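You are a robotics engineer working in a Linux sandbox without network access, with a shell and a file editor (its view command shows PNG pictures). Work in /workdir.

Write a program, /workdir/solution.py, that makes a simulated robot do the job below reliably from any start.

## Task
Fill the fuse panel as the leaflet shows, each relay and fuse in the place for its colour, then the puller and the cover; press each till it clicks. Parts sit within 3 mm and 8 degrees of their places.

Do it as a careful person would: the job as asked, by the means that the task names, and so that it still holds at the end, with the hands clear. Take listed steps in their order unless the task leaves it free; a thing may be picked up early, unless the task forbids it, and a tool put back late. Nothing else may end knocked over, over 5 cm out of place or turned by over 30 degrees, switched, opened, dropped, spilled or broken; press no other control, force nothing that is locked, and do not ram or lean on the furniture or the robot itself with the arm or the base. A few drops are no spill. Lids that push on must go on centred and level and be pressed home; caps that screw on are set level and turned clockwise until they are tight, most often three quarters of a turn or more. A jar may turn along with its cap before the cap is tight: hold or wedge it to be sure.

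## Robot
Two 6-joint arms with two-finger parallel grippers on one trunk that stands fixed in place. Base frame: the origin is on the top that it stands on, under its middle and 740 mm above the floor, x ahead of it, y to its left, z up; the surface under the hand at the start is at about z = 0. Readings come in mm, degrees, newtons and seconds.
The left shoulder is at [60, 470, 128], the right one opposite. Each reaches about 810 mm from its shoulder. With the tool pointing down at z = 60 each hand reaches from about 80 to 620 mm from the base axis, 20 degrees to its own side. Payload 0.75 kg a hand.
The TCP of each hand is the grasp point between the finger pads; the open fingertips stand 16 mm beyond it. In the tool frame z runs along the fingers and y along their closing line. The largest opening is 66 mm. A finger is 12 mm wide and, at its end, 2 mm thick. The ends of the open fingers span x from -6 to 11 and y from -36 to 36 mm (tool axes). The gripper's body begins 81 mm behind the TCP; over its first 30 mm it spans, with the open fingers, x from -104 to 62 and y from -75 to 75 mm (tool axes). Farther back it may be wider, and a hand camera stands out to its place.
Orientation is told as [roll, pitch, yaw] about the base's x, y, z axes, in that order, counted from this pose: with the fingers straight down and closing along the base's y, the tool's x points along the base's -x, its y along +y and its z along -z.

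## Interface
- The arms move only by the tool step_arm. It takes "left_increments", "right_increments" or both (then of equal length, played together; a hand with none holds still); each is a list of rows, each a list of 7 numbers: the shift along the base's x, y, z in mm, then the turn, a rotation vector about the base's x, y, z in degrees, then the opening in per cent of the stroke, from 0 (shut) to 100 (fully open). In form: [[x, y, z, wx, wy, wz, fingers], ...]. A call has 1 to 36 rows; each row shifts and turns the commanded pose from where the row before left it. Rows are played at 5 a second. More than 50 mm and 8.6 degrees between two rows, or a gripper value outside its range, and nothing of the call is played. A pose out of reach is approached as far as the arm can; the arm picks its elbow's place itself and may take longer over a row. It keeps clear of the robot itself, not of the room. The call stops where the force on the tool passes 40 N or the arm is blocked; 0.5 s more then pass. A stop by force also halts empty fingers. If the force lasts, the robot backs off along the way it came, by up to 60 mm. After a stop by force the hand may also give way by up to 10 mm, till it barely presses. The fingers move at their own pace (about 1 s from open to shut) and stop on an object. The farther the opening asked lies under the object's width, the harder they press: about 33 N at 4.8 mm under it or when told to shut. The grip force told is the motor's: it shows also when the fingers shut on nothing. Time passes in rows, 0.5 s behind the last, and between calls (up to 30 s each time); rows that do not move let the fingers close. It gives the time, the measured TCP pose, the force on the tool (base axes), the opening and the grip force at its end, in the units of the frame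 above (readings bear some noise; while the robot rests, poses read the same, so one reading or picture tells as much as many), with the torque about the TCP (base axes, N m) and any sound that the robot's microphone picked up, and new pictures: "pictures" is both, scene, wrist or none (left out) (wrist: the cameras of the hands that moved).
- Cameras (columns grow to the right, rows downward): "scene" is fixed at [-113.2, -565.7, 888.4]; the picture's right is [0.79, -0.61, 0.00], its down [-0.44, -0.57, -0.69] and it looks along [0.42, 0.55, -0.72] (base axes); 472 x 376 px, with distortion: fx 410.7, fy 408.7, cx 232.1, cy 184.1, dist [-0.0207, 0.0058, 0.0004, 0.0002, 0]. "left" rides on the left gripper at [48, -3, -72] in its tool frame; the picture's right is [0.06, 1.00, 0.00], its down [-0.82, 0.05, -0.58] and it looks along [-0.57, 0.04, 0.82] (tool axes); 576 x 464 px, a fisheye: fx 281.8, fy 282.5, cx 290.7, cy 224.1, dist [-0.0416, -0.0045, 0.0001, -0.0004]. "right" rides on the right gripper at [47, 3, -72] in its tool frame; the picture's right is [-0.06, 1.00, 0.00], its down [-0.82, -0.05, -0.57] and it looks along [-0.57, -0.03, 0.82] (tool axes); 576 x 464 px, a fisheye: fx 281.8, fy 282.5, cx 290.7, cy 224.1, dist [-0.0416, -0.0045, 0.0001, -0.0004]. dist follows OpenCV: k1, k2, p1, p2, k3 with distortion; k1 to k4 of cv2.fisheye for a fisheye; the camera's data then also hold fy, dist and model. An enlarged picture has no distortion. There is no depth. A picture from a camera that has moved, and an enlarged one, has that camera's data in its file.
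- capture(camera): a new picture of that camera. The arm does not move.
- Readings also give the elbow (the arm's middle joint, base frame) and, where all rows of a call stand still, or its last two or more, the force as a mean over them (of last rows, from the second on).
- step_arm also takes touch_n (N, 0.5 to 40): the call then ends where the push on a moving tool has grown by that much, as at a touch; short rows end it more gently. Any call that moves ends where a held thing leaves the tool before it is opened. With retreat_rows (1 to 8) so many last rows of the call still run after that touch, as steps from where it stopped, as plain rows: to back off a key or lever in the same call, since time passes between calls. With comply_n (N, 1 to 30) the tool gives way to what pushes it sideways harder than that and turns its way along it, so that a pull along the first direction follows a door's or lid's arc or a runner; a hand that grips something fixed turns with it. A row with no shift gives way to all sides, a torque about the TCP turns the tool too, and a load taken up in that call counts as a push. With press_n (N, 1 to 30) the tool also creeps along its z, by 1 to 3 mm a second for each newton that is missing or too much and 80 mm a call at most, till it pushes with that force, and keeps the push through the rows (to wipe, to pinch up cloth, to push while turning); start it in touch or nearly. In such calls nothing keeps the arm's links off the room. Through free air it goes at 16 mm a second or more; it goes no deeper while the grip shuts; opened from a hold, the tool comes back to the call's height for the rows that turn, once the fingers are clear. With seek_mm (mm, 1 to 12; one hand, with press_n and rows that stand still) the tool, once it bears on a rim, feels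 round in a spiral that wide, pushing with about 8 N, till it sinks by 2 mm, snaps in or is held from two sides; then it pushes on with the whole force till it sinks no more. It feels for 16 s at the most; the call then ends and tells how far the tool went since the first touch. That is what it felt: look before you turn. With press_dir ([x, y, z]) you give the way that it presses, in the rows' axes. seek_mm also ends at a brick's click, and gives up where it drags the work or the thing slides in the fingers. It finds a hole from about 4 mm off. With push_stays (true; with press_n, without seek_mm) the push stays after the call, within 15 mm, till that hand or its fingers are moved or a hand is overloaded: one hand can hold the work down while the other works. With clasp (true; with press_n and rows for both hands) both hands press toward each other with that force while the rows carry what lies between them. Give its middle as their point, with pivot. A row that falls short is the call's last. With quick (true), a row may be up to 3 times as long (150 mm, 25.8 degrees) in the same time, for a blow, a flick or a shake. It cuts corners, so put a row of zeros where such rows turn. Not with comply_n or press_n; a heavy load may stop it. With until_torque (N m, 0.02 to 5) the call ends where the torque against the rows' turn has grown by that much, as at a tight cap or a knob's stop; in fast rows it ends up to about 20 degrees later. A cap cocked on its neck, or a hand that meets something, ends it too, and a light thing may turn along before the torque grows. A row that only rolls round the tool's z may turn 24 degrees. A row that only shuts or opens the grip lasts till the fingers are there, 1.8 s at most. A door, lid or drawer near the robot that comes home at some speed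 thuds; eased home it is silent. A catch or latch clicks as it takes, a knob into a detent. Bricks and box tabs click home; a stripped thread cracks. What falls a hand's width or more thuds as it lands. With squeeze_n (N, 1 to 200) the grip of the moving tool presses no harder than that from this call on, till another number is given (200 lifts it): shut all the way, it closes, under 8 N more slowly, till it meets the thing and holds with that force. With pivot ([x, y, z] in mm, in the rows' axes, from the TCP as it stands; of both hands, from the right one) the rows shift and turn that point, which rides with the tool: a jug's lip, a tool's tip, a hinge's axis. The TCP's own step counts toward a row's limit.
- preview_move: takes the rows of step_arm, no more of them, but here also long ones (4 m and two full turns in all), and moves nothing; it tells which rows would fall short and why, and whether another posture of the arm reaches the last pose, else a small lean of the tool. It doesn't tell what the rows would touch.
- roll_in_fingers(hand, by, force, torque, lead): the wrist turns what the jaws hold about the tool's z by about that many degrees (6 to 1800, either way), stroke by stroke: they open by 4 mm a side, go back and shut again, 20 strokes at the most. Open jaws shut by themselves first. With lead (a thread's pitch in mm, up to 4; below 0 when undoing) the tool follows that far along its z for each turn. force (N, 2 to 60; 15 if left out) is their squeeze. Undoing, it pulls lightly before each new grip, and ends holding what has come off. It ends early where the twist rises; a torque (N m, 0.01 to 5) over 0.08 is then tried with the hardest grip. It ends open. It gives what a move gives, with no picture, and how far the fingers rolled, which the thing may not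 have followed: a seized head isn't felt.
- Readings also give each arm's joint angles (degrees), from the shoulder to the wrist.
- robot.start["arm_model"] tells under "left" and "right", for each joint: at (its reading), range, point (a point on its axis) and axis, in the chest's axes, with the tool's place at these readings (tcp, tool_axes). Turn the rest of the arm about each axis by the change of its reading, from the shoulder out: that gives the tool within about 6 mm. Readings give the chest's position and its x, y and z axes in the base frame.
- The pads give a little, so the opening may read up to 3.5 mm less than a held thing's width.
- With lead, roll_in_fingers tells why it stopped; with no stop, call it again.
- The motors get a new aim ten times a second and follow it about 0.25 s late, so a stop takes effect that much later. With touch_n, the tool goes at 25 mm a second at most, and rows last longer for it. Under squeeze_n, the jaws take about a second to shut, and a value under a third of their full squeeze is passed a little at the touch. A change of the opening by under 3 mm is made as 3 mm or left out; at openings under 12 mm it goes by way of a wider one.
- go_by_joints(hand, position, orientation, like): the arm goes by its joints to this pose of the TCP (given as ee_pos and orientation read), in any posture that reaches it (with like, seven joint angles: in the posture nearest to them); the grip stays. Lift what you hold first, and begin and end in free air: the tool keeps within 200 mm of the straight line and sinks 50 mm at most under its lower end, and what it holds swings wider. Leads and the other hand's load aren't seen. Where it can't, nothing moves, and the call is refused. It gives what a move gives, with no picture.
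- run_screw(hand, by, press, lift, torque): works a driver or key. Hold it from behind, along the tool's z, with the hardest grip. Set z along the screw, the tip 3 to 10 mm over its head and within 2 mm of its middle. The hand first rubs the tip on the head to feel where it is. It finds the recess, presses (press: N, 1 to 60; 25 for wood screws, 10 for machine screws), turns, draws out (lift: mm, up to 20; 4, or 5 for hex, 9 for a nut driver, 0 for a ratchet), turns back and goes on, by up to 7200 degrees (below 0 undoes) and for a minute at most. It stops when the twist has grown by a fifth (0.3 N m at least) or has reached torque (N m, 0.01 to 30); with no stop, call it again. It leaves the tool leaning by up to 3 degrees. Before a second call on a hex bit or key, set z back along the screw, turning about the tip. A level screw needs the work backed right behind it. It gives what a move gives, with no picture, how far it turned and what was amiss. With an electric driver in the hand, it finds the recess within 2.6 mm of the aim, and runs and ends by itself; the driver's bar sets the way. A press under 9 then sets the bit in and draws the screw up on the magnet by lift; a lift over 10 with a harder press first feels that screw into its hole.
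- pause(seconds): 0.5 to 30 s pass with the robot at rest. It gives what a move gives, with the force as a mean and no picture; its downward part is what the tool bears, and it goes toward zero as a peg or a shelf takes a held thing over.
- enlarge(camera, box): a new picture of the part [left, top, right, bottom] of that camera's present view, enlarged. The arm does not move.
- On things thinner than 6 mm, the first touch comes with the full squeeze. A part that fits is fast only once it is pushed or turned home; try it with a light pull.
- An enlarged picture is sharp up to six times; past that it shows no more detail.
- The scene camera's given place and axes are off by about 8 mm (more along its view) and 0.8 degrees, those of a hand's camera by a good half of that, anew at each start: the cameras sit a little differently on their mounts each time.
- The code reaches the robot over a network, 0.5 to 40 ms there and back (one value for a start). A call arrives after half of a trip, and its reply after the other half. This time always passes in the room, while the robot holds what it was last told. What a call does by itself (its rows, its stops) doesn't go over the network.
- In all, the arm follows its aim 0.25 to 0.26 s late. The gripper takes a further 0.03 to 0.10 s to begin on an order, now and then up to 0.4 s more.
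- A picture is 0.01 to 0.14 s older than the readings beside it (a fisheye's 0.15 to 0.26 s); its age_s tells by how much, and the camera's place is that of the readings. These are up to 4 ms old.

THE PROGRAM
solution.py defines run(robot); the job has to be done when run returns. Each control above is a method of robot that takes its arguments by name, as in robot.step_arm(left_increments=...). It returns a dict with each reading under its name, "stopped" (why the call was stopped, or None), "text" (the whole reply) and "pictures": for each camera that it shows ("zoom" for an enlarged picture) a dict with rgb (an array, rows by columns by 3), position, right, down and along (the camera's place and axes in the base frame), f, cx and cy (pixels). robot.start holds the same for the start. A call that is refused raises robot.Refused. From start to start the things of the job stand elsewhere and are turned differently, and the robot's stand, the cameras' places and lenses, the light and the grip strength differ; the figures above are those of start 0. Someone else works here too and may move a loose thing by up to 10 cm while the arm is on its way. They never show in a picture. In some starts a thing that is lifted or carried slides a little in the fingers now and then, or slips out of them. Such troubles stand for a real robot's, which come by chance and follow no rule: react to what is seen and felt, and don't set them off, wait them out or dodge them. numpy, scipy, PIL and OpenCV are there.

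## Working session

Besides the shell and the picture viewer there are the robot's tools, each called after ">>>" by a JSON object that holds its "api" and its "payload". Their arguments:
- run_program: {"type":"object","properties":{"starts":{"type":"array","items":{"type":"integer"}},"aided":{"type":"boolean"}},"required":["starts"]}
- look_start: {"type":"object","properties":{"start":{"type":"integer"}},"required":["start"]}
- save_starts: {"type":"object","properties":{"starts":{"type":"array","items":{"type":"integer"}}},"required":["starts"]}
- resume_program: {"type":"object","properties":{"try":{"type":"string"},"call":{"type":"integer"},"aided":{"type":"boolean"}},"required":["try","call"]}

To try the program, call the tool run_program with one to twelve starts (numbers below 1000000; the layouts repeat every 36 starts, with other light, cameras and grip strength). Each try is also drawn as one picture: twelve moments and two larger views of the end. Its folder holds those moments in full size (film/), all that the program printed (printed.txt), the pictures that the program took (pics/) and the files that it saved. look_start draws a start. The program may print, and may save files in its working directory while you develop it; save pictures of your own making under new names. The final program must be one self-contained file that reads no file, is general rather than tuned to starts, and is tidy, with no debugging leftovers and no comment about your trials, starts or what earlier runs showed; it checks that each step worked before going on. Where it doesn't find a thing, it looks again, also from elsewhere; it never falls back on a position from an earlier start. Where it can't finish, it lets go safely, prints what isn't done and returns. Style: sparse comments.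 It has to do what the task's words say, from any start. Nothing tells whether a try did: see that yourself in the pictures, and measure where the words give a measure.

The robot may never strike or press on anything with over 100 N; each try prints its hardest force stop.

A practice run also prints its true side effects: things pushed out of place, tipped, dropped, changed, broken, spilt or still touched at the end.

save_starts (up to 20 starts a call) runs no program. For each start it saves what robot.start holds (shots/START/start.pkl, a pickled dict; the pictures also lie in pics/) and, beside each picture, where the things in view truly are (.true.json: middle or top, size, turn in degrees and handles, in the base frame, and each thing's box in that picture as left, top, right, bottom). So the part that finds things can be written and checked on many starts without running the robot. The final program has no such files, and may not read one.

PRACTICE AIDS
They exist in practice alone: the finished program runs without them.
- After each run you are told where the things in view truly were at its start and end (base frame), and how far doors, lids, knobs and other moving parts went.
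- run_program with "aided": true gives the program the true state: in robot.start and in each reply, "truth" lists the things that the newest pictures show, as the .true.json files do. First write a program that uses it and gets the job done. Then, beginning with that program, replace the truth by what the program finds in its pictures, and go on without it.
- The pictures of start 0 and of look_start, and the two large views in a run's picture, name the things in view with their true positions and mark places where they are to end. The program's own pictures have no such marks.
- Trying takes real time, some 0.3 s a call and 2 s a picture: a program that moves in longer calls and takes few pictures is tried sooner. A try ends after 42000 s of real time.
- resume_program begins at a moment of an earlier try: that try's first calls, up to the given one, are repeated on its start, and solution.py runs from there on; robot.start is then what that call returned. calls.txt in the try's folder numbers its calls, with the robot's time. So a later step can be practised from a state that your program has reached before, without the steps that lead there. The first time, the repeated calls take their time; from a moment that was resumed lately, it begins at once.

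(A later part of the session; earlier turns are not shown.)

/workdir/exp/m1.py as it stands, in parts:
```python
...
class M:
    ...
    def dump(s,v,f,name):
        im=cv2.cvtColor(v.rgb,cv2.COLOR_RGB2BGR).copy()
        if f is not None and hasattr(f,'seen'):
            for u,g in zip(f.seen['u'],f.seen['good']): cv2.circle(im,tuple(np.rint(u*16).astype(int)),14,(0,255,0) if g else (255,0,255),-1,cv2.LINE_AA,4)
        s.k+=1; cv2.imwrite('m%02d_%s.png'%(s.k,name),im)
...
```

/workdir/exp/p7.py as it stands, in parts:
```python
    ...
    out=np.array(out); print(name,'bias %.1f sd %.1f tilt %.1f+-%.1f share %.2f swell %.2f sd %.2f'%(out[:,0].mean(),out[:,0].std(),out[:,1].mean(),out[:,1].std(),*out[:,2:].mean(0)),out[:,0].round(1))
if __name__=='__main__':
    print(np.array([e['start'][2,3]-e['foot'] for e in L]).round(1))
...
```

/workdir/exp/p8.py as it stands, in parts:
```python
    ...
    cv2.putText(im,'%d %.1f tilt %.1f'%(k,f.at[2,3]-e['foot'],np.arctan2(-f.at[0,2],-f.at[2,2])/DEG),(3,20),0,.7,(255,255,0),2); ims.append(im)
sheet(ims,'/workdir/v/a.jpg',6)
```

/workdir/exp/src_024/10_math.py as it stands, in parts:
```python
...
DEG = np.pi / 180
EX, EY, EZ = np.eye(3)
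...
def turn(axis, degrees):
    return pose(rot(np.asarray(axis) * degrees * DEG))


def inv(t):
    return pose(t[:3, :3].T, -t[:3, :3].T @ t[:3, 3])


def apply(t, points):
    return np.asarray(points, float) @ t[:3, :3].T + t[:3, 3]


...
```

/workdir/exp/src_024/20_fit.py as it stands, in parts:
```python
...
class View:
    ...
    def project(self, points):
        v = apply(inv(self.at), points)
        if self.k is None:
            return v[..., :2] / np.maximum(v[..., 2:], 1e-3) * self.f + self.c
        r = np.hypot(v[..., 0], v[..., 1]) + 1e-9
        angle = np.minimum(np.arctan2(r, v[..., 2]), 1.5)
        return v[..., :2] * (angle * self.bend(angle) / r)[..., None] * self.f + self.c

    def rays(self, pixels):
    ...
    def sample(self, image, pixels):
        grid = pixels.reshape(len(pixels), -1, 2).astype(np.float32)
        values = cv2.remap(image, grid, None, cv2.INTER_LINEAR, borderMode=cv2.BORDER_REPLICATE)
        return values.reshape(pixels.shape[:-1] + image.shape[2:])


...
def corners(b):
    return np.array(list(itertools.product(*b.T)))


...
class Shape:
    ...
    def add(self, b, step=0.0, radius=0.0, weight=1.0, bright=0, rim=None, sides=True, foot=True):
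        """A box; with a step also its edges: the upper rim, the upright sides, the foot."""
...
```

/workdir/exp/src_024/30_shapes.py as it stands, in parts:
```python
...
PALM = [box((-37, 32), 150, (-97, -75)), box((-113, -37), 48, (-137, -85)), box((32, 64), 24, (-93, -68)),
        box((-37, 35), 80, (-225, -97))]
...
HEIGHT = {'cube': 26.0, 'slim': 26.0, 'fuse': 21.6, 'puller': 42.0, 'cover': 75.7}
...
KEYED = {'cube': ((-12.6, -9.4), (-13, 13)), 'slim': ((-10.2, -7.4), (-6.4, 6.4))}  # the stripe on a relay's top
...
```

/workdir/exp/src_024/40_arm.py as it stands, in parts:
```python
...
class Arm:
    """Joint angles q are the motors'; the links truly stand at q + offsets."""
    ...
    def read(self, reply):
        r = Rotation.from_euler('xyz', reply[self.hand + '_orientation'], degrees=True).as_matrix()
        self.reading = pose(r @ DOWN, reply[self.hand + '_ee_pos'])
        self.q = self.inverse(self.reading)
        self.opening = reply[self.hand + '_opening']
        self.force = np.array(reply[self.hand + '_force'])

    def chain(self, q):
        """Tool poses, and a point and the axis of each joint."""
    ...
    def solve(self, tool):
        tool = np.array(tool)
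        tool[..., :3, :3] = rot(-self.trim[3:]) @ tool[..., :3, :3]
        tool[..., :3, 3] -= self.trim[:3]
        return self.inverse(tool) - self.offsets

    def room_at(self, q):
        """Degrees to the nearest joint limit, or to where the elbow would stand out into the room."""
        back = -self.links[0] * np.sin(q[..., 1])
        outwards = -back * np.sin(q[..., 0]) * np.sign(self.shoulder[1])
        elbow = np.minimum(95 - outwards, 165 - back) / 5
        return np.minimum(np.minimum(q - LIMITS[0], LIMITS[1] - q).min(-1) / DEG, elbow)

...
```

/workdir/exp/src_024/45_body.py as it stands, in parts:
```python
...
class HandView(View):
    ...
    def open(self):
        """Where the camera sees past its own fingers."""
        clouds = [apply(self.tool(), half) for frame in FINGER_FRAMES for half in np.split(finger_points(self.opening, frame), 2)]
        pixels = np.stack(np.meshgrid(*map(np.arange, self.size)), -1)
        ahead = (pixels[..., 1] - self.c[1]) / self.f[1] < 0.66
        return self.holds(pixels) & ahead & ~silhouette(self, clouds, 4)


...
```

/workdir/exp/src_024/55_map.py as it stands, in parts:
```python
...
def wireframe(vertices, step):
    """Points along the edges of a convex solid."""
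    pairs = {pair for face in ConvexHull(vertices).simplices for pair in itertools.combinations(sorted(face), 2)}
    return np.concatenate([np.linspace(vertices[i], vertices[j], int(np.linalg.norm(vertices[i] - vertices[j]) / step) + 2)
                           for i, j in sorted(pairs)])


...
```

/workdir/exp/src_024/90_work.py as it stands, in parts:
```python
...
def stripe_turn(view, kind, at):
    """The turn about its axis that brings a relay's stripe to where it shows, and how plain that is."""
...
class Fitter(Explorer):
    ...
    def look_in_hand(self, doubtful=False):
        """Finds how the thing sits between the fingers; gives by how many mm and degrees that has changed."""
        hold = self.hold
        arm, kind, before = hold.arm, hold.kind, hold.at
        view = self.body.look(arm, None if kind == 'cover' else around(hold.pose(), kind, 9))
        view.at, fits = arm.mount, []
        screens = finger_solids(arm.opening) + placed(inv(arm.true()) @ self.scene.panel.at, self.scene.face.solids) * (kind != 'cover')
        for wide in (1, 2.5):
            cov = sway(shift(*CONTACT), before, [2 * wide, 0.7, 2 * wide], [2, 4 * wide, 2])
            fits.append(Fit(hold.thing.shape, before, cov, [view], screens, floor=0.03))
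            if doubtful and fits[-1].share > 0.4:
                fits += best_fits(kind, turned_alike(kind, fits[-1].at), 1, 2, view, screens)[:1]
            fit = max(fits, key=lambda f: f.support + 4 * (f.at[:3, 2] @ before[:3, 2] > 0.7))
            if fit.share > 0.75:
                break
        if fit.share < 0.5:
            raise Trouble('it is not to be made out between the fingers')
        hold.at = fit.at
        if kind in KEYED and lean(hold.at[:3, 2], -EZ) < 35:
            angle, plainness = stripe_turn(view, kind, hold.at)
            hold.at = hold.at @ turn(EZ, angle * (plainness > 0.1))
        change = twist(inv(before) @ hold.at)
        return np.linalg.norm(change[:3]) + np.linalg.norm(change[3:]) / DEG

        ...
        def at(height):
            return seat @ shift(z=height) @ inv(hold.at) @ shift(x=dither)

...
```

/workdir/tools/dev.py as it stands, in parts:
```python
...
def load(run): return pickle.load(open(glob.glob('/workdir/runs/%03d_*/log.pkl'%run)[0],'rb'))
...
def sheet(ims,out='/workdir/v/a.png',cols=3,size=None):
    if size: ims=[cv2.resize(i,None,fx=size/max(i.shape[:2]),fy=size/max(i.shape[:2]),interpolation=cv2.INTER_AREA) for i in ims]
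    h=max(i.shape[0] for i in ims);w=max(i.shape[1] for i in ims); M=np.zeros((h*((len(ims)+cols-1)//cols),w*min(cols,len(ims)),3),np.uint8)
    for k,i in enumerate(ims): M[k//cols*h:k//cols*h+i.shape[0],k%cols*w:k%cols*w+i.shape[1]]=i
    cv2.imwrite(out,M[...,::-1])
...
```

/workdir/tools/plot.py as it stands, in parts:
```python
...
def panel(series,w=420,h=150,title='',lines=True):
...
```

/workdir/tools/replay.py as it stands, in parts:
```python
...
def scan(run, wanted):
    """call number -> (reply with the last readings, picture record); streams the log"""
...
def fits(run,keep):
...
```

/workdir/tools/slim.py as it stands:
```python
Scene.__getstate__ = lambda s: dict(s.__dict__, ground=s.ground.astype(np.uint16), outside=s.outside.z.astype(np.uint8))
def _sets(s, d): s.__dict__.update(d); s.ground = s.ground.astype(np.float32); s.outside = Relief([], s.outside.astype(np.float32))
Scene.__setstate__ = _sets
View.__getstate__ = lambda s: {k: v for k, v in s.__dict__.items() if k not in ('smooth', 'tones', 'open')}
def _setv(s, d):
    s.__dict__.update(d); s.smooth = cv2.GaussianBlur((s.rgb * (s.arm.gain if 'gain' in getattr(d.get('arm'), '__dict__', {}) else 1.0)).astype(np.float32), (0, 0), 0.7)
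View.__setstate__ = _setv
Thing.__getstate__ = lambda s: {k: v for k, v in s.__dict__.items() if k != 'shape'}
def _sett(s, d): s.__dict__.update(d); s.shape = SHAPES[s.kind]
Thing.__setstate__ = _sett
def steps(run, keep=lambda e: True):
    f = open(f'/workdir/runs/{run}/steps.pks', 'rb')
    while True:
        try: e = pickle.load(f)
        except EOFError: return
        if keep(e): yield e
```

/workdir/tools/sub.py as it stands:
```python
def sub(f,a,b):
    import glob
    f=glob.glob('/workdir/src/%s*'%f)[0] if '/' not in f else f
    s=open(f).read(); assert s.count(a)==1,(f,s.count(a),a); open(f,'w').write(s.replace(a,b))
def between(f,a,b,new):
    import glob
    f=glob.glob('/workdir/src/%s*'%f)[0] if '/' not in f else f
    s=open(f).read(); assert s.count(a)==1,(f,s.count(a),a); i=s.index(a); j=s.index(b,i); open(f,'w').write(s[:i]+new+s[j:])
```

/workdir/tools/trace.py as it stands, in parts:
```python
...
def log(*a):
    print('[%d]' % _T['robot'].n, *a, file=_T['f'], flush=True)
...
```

```bash
cd /workdir; sed -n '/^\[656\]/,/plugged True/p' runs/024_start8/trace.txt | cut -c1-130 | grep -v "sight\|push" | head -12; cat > exp/q1.py <<'EOF'
exec(open('/workdir/tools/replay.py').read())
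start,got=scan('024_start8',set(range(643,668)))
print(start['arm_model']['left']['range'])
arm=Arm(start,'left')
for n in sorted(got):
    last,e=got[n]
    if 'left_ee_pos' in e['reply']:
        arm.read(last); print(n,e['name'],last['left_ee_pos'],(arm.q/DEG).round(),round(float(arm.room_at(arm.q)),1),[ (k,v) for k,v in e['reply'].items() if 'reach' in k])
print(got[646][1]['reply']['text'][:700])
EOF
python3 exp/q1.py
```

```text
[656]     STOPPED left hand out of reach, approached as far as the arm can
[656] TROUBLE something is in the way of the left hand
[656]   recover
[658]   examine green[148, 342, 3]0.97
[661]     seen green[148, 344, 4]0.97
[661]   pick green[148, 344, 4]0.97 left axis 2 open+10 tilt 10 skew 0
[663]     fit behold left 0.95 n137 [-4.5 -0.5  0.7  0.2 -0.  -0. ]
[665]     line_up [ 0.3 -0.   0.9]
[667]     grip left 0.0 32.8 9.0 [-3.2  2.5 14.2]
[669]     fit look_in_hand left 0.94 n134 [-0.3 -0.2  0.2 -0.5 -0.8  1.8]
[669]   set down [182.8 -10.3  17.3]
[673]   pick green[194, -2, 4]0.90 left axis 0 open+10 tilt 0 skew 0
[[-175.0, 175.0], [-104.0, 70.0], [0.0, 0.0], [2.0, 178.0], [-175.0, 175.0], [-105.0, 126.0], [-175.0, 175.0]]
643 step_arm [157.4, 350.7, 65.8] [-53. -18. 139.   2.  61. -41.] 3.4 []
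645 step_arm [156.3, 350.5, 54.0] [-53. -17. 141.   2.  58. -41.] 4.6 [('left hand out of reach, approached as far as the arm can', "row 1 (row 1: the arm would meet the robot's body; short by 14.0 mm and 1.0 degrees)")]
646 go_by_joints [156.1, 350.6, 53.7] [-53. -17. 141.   2.  58. -41.] 4.7 []
647 step_arm [156.7, 351.8, 93.8] [-53. -23. 136.   2.  69. -41.] 0.1 []
648 step_arm [156.5, 351.9, 94.3] [-53. -23. 136.   2.  69. -41.] 0.0 []
649 step_arm [96.3, 312.5, 117.3] [-111.   -2.  126.   27.   90. -146.] 17.3 []
652 step_arm [130.3, 343.6, 134.4] [-70. -10. 122.   7.  92.  11.] 9.1 []
653 step_arm [163.2, 348.9, 66.2] [-36.  -5. 132. -11.  71. 148.] 16.1 []
655 step_arm [155.3, 352.2, 48.7] [-37.  -4. 135. -12.  67. 148.] 16.4 [('left hand out of reach, approached as far as the arm can', "row 1 (row 1: the arm would meet the robot's body; short by 10.0 mm and 1.0 degrees)")]
656 go_by_joints [154.8, 352.5, 48.6] [-37.  -4. 135. -12.  67. 148.] 16.4 []
657 step_arm [155.2, 353.6, 110.2] [-37. -13. 128. -11.  82. 145.] 10.9 []
658 step_arm [155.7, 353.4, 111.4] [-37. -13. 128. -11.  82. 144.] 10.7 []
659 step_arm [171.4, 356.4, 127.0] [-31. -13. 125. -12.  85. 141.] 11.9 []
662 step_arm [146.8, 330.7, 66.6] [-65.  -9. 133.   6.  67.  21.] 10.7 []
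664 step_arm [143.9, 330.7, 41.0] [-65.  -5. 136.   6.  60.  21.] 14.3 []
665 go_by_joints [146.9, 332.4, 31.1] [-64.  -3. 137.   6.  58.  21.] 16.0 []
666 step_arm [145.6, 334.6, 19.4] [-64.  -1. 138.   6.  54.  20.] 17.6 []
667 step_arm [145.0, 334.6, 19.2] [-64.  -1. 138.   6.  54.  20.] 17.8 []
clock: 988.3
left_ee_pos: [156.1, 350.6, 53.7]
left_orientation: [2.6, 0.4, -13.4]
left_force: [-2.0, 1.0, -0.8]
left_ft_torque: [0.03, -0.01, 0.06]
left_opening: 43.4
left_grip_force: 0.1
left_joint angles: [53.4, -28.1, 0.0, 152.1, -2.0, 58.1, 41.0]
left_elbow: [6.8, 541.0, 421.1]
right_ee_pos: [252.4, -327.8, 200.4]
right_orientation: [2.7, 2.1, 0.9]
right_force: [3.3, 0.9, 0.8]
right_ft_torque: [0.0, -0.02, 0.02]
right_opening: 12.9
right_grip_force: 0.0
right_joint angles: [33.6, -22.3, 0.0, 117.7, 3.4, 84.9, 32.4]
right_elbow: [11.2, -502.9, 427.9]
chest position: [0.0, 0.0, 128.0]
chest axes: [[1.0, 0.0, 0.0], [0.0, 1.0, 0.0], [0.0, 0.0, 1.0]]
```

```bash
cd /workdir; cat >> exp/q1.py <<'EOF'
print()
for n,dz in ((645,0),(655,0),(666,0)):
    arm.read(got[n][0]); T=arm.chain(arm.q)[0]
    P=np.concatenate([wireframe(corners(b),4) for b in PALM]); W=apply(T,P); d=np.linalg.norm((W-arm.shoulder)[:,:2],axis=1)
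    for lo,hi in ((60,110),(110,140),(140,170),(170,220)):
        m=(W[:,2]>lo)&(W[:,2]<hi)
        if m.any(): k=np.flatnonzero(m)[d[m].argmin()]; print(n,lo,hi,'d %.0f'%d[k],P[k].round(),(W[k]-arm.shoulder).round())
    print('   cmd short; rows',np.round(got[n][1]['kw']['left_increments'],1)[:2].tolist())
EOF
python3 exp/q1.py | tail -15
```

```text
645 110 140 d 93 [ 32.  75. -75.] [ 82. -42.   4.]
645 140 170 d 93 [ 32.  75. -86.] [ 82. -43.  15.]
645 170 220 d 105 [  35.   40. -116.] [ 71. -78.  44.]
   cmd short; rows [[-1.8, 0.5, -26.3, -0.5, 0.9, -0.4, 66.4]]
655 60 110 d 161 [ 32. -59. -75.] [150. -59. -18.]
655 110 140 d 96 [-37. -75. -75.] [ 85. -46.   6.]
655 140 170 d 99 [-37. -75. -82.] [ 87. -46.  13.]
655 170 220 d 101 [-113.  -24.  -89.] [ 19. -99.  44.]
   cmd short; rows [[-11.8, 4.8, -26.7, 0.7, -1.0, 1.0, 59.4]]
666 60 110 d 113 [ 64. -12. -68.] [ 72. -87. -29.]
666 110 140 d 116 [ 64. -12. -82.] [ 72. -91. -15.]
666 140 170 d 134 [  35.  -40. -116.] [  45. -127.   12.]
666 170 220 d 141 [  35.  -40. -147.] [  45. -133.   43.]
   cmd short; rows [[-0.9, 0.8, -6.9, -0.0, 0.1, -0.3, 65.3], [-0.3, 1.0, -6.5, -0.1, -0.1, 0.1, 65.3]]
```

```bash
cd /workdir; cat > exp/s1.py <<'EOF'
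exec(open('/workdir/tools/replay.py').read())
import re
out=[]
for r in [os.path.basename(p) for p in sorted(glob.glob('/workdir/runs/02[24]_*'))] if (os:=__import__('os')) else []:
    groups=[];cur=[]
    for l in open(f'/workdir/runs/{r}/trace.txt'):
        n=int(l[1:l.index(']')])
        if ' grip ' in l: 
            if r=='024_start10' and cur and cur[0]==231: groups.append((cur[:1]+cur[1:],'first'))
            cur=[]
        if 'stripe' in l: cur.append(n)
        if 'plugged True' in l and cur: groups.append((cur,'last'))
    want={n for g,_ in groups for n in g}
    F=fits(r,lambda e:e['n'] in want and e['who']=='look_in_hand')
    for g,how in groups:
        E=[[e for e in F if e['n']==n][-1] for n in g]; ref=E[-1 if how=='last' else 0]['at']
        for e in E:
            e['truth']=max((e['at']@turn(EZ,a) for a in range(0,360,90)),key=lambda t:t[:3,0]@ref[:3,0]); out.append(e)
pickle.dump(out,open('/workdir/exp/stripes.pkl','wb')); print(len(out))
EOF
python3 exp/s1.py; cat > exp/s2.py <<'EOF'
exec(open('/workdir/tools/replay.py').read())
L=pickle.load(open('/workdir/exp/stripes.pkl','rb'))
def top(e,at,s=3):
    x,y=np.meshgrid(np.arange(-15,15,1/s),np.arange(-15,15,1/s)); P=np.stack([x,y,0*x+26],-1)
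    return e['view'].sample(e['view'].smooth,e['view'].project(apply(at,P)))
if __name__=='__main__':
    ims=[]
    for k,e in enumerate(L):
        im=np.clip(255*(top(e,e['truth'])/255)**.6,0,255).astype(np.uint8); a,p=stripe_turn(e['view'],e['kind'],e['truth']); cv2.putText(im,'%d %.2f'%(k,p if a==0 else -p),(1,9),0,.35,(255,255,0),1); ims.append(im)
    sheet(ims,'/workdir/v/a.jpg',16)
EOF
python3 exp/s2.py
```

```text
124
```

View /workdir/v/a.jpg

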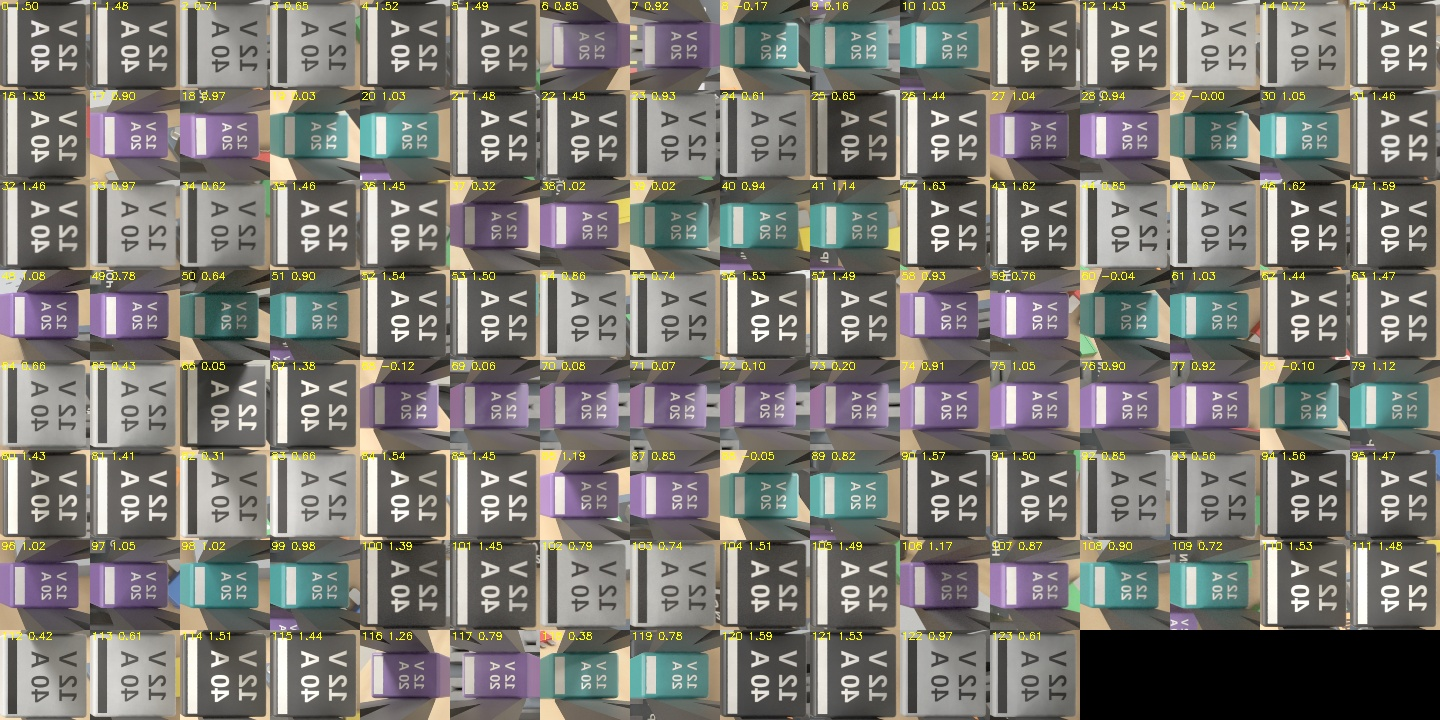

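```bash
cd /workdir; python3 - <<'EOF'
exec(open('/workdir/tools/sub.py').read())
between('90',"def stripe_turn(view, kind, at):","class Fitter","""def stripe_turn(view, kind, at):
    \"\"\"The turn about its axis that brings a relay's stripe to where it shows, and how plain that is.\"\"\"
    (outer, inner), ends = KEYED[kind]
    x = np.add.outer([outer - 0.6, (outer + inner) / 2, inner + 0.8], np.arange(-1.5, 1.6, 0.25))
    points = np.stack(np.broadcast_arrays(x[..., None], np.linspace(*ends, 25)[2:-2], HEIGHT[kind]), -1)
    angles, marks = range(0, 360, 90 if kind == 'cube' else 180), []
    for angle in angles:
        pale = np.log(view.sample(view.smooth.min(-1), view.project(apply(at @ turn(EZ, angle), points))) + 9)
        steps = pale[1] - pale[::2]
        marks.append(max(np.percentile((sign * steps).min(0), 20, axis=1).max() for sign in (1, -1)[:1 + (kind == 'cube')]))
    return angles[np.argmax(marks)], max(marks) - sorted(marks)[-2]


""")
EOF
cat > exp/s3.py <<'EOF'
exec(open('/workdir/tools/replay.py').read())
L=pickle.load(open('/workdir/exp/stripes.pkl','rb')); o=[]
for k,e in enumerate(L):
    a,p=stripe_turn(e['view'],e['kind'],e['truth']); o.append(p if a==0 else -p)
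o=np.array(o); k=np.argsort(o)[:16]; print(dict(zip(k.tolist(),o[k].round(2).tolist())),np.median(o))
EOF
python3 exp/s3.py
```

```text
{6: 0.5600000023841858, 117: 0.5699999928474426, 7: 0.7200000286102295, 72: 0.7799999713897705, 27: 0.8299999833106995, 8: 0.8500000238418579, 71: 0.8600000143051147, 78: 0.8999999761581421, 69: 0.9100000262260437, 68: 0.9200000166893005, 70: 0.9300000071525574, 39: 0.949999988079071, 73: 1.0, 74: 1.0, 81: 1.0099999904632568, 85: 1.0199999809265137} 1.3018494
```

```bash
cd /workdir; sed -i 's/angle \* (plainness > 0.1)/angle * (plainness > 0.25)/' src/90_work.py; cat > exp/b1.py <<'EOF'
exec(open('/workdir/tools/replay.py').read())
S={e['n']:e for e in steps('024_start9',lambda e:e['name']=='update' and e['n'] in (44,50,53))}
P=inv(S[44]['scene'].panel.at)
def ray(n,u): v=S[n]['args'][0]; return apply(P,v.at[:3,3]),P[:3,:3]@v.rays(np.array(u)/.8)
def tri(R):
    A=sum(np.eye(3)-np.outer(d,d) for o,d in R); return np.linalg.solve(A,sum((np.eye(3)-np.outer(d,d))@o for o,d in R))
print(tri([ray(44,(299,99)),ray(50,(293,110)),ray(53,(123,152))]),tri([ray(44,(296,431)),ray(50,(278,359)),ray(53,(347,277))]))
for n,pts in ((44,[(283,318),(302,322),(325,310),(290,265),(300,150)]),(50,[(287,312)]),(53,[(262,250),(270,222)])):
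    v=S[n]['args'][0]
    for u in pts:
        c,r=(np.array(u)/.8).astype(int); print(n,u,v.rgb[r,c],[round(float(a[r,c]),2) for a in v.tones])
EOF
python3 exp/b1.py
```

```text
[ -56.13 -115.09   10.28] [  54.97 -115.43    9.5 ]
44 (283, 318) [119  93  38] [39.17, 0.71, 0.82]
44 (302, 322) [135 107  43] [39.65, 0.72, 0.91]
44 (325, 310) [142 115  54] [39.74, 0.64, 0.94]
44 (290, 265) [54 54 54] [41.51, 0.12, 0.38]
44 (300, 150) [75 86 99] [197.82, 0.12, 0.44]
50 (287, 312) [113  84  31] [38.87, 0.73, 0.63]
53 (262, 250) [112  85  36] [38.73, 0.7, 0.74]
53 (270, 222) [95 75 39] [37.97, 0.64, 0.56]
```

```bash
cd /workdir && ls && wc -l src/*
```

```text
exp
pics
runs
shots
solution.py
src
start0
tools
v
   109 src/10_math.py
   263 src/20_fit.py
   132 src/30_shapes.py
   157 src/40_arm.py
   117 src/45_body.py
   108 src/50_scene.py
   146 src/55_map.py
   365 src/60_find.py
    55 src/70_plan.py
   220 src/75_grasp.py
   160 src/80_job.py
   313 src/90_work.py
  2145 total
```

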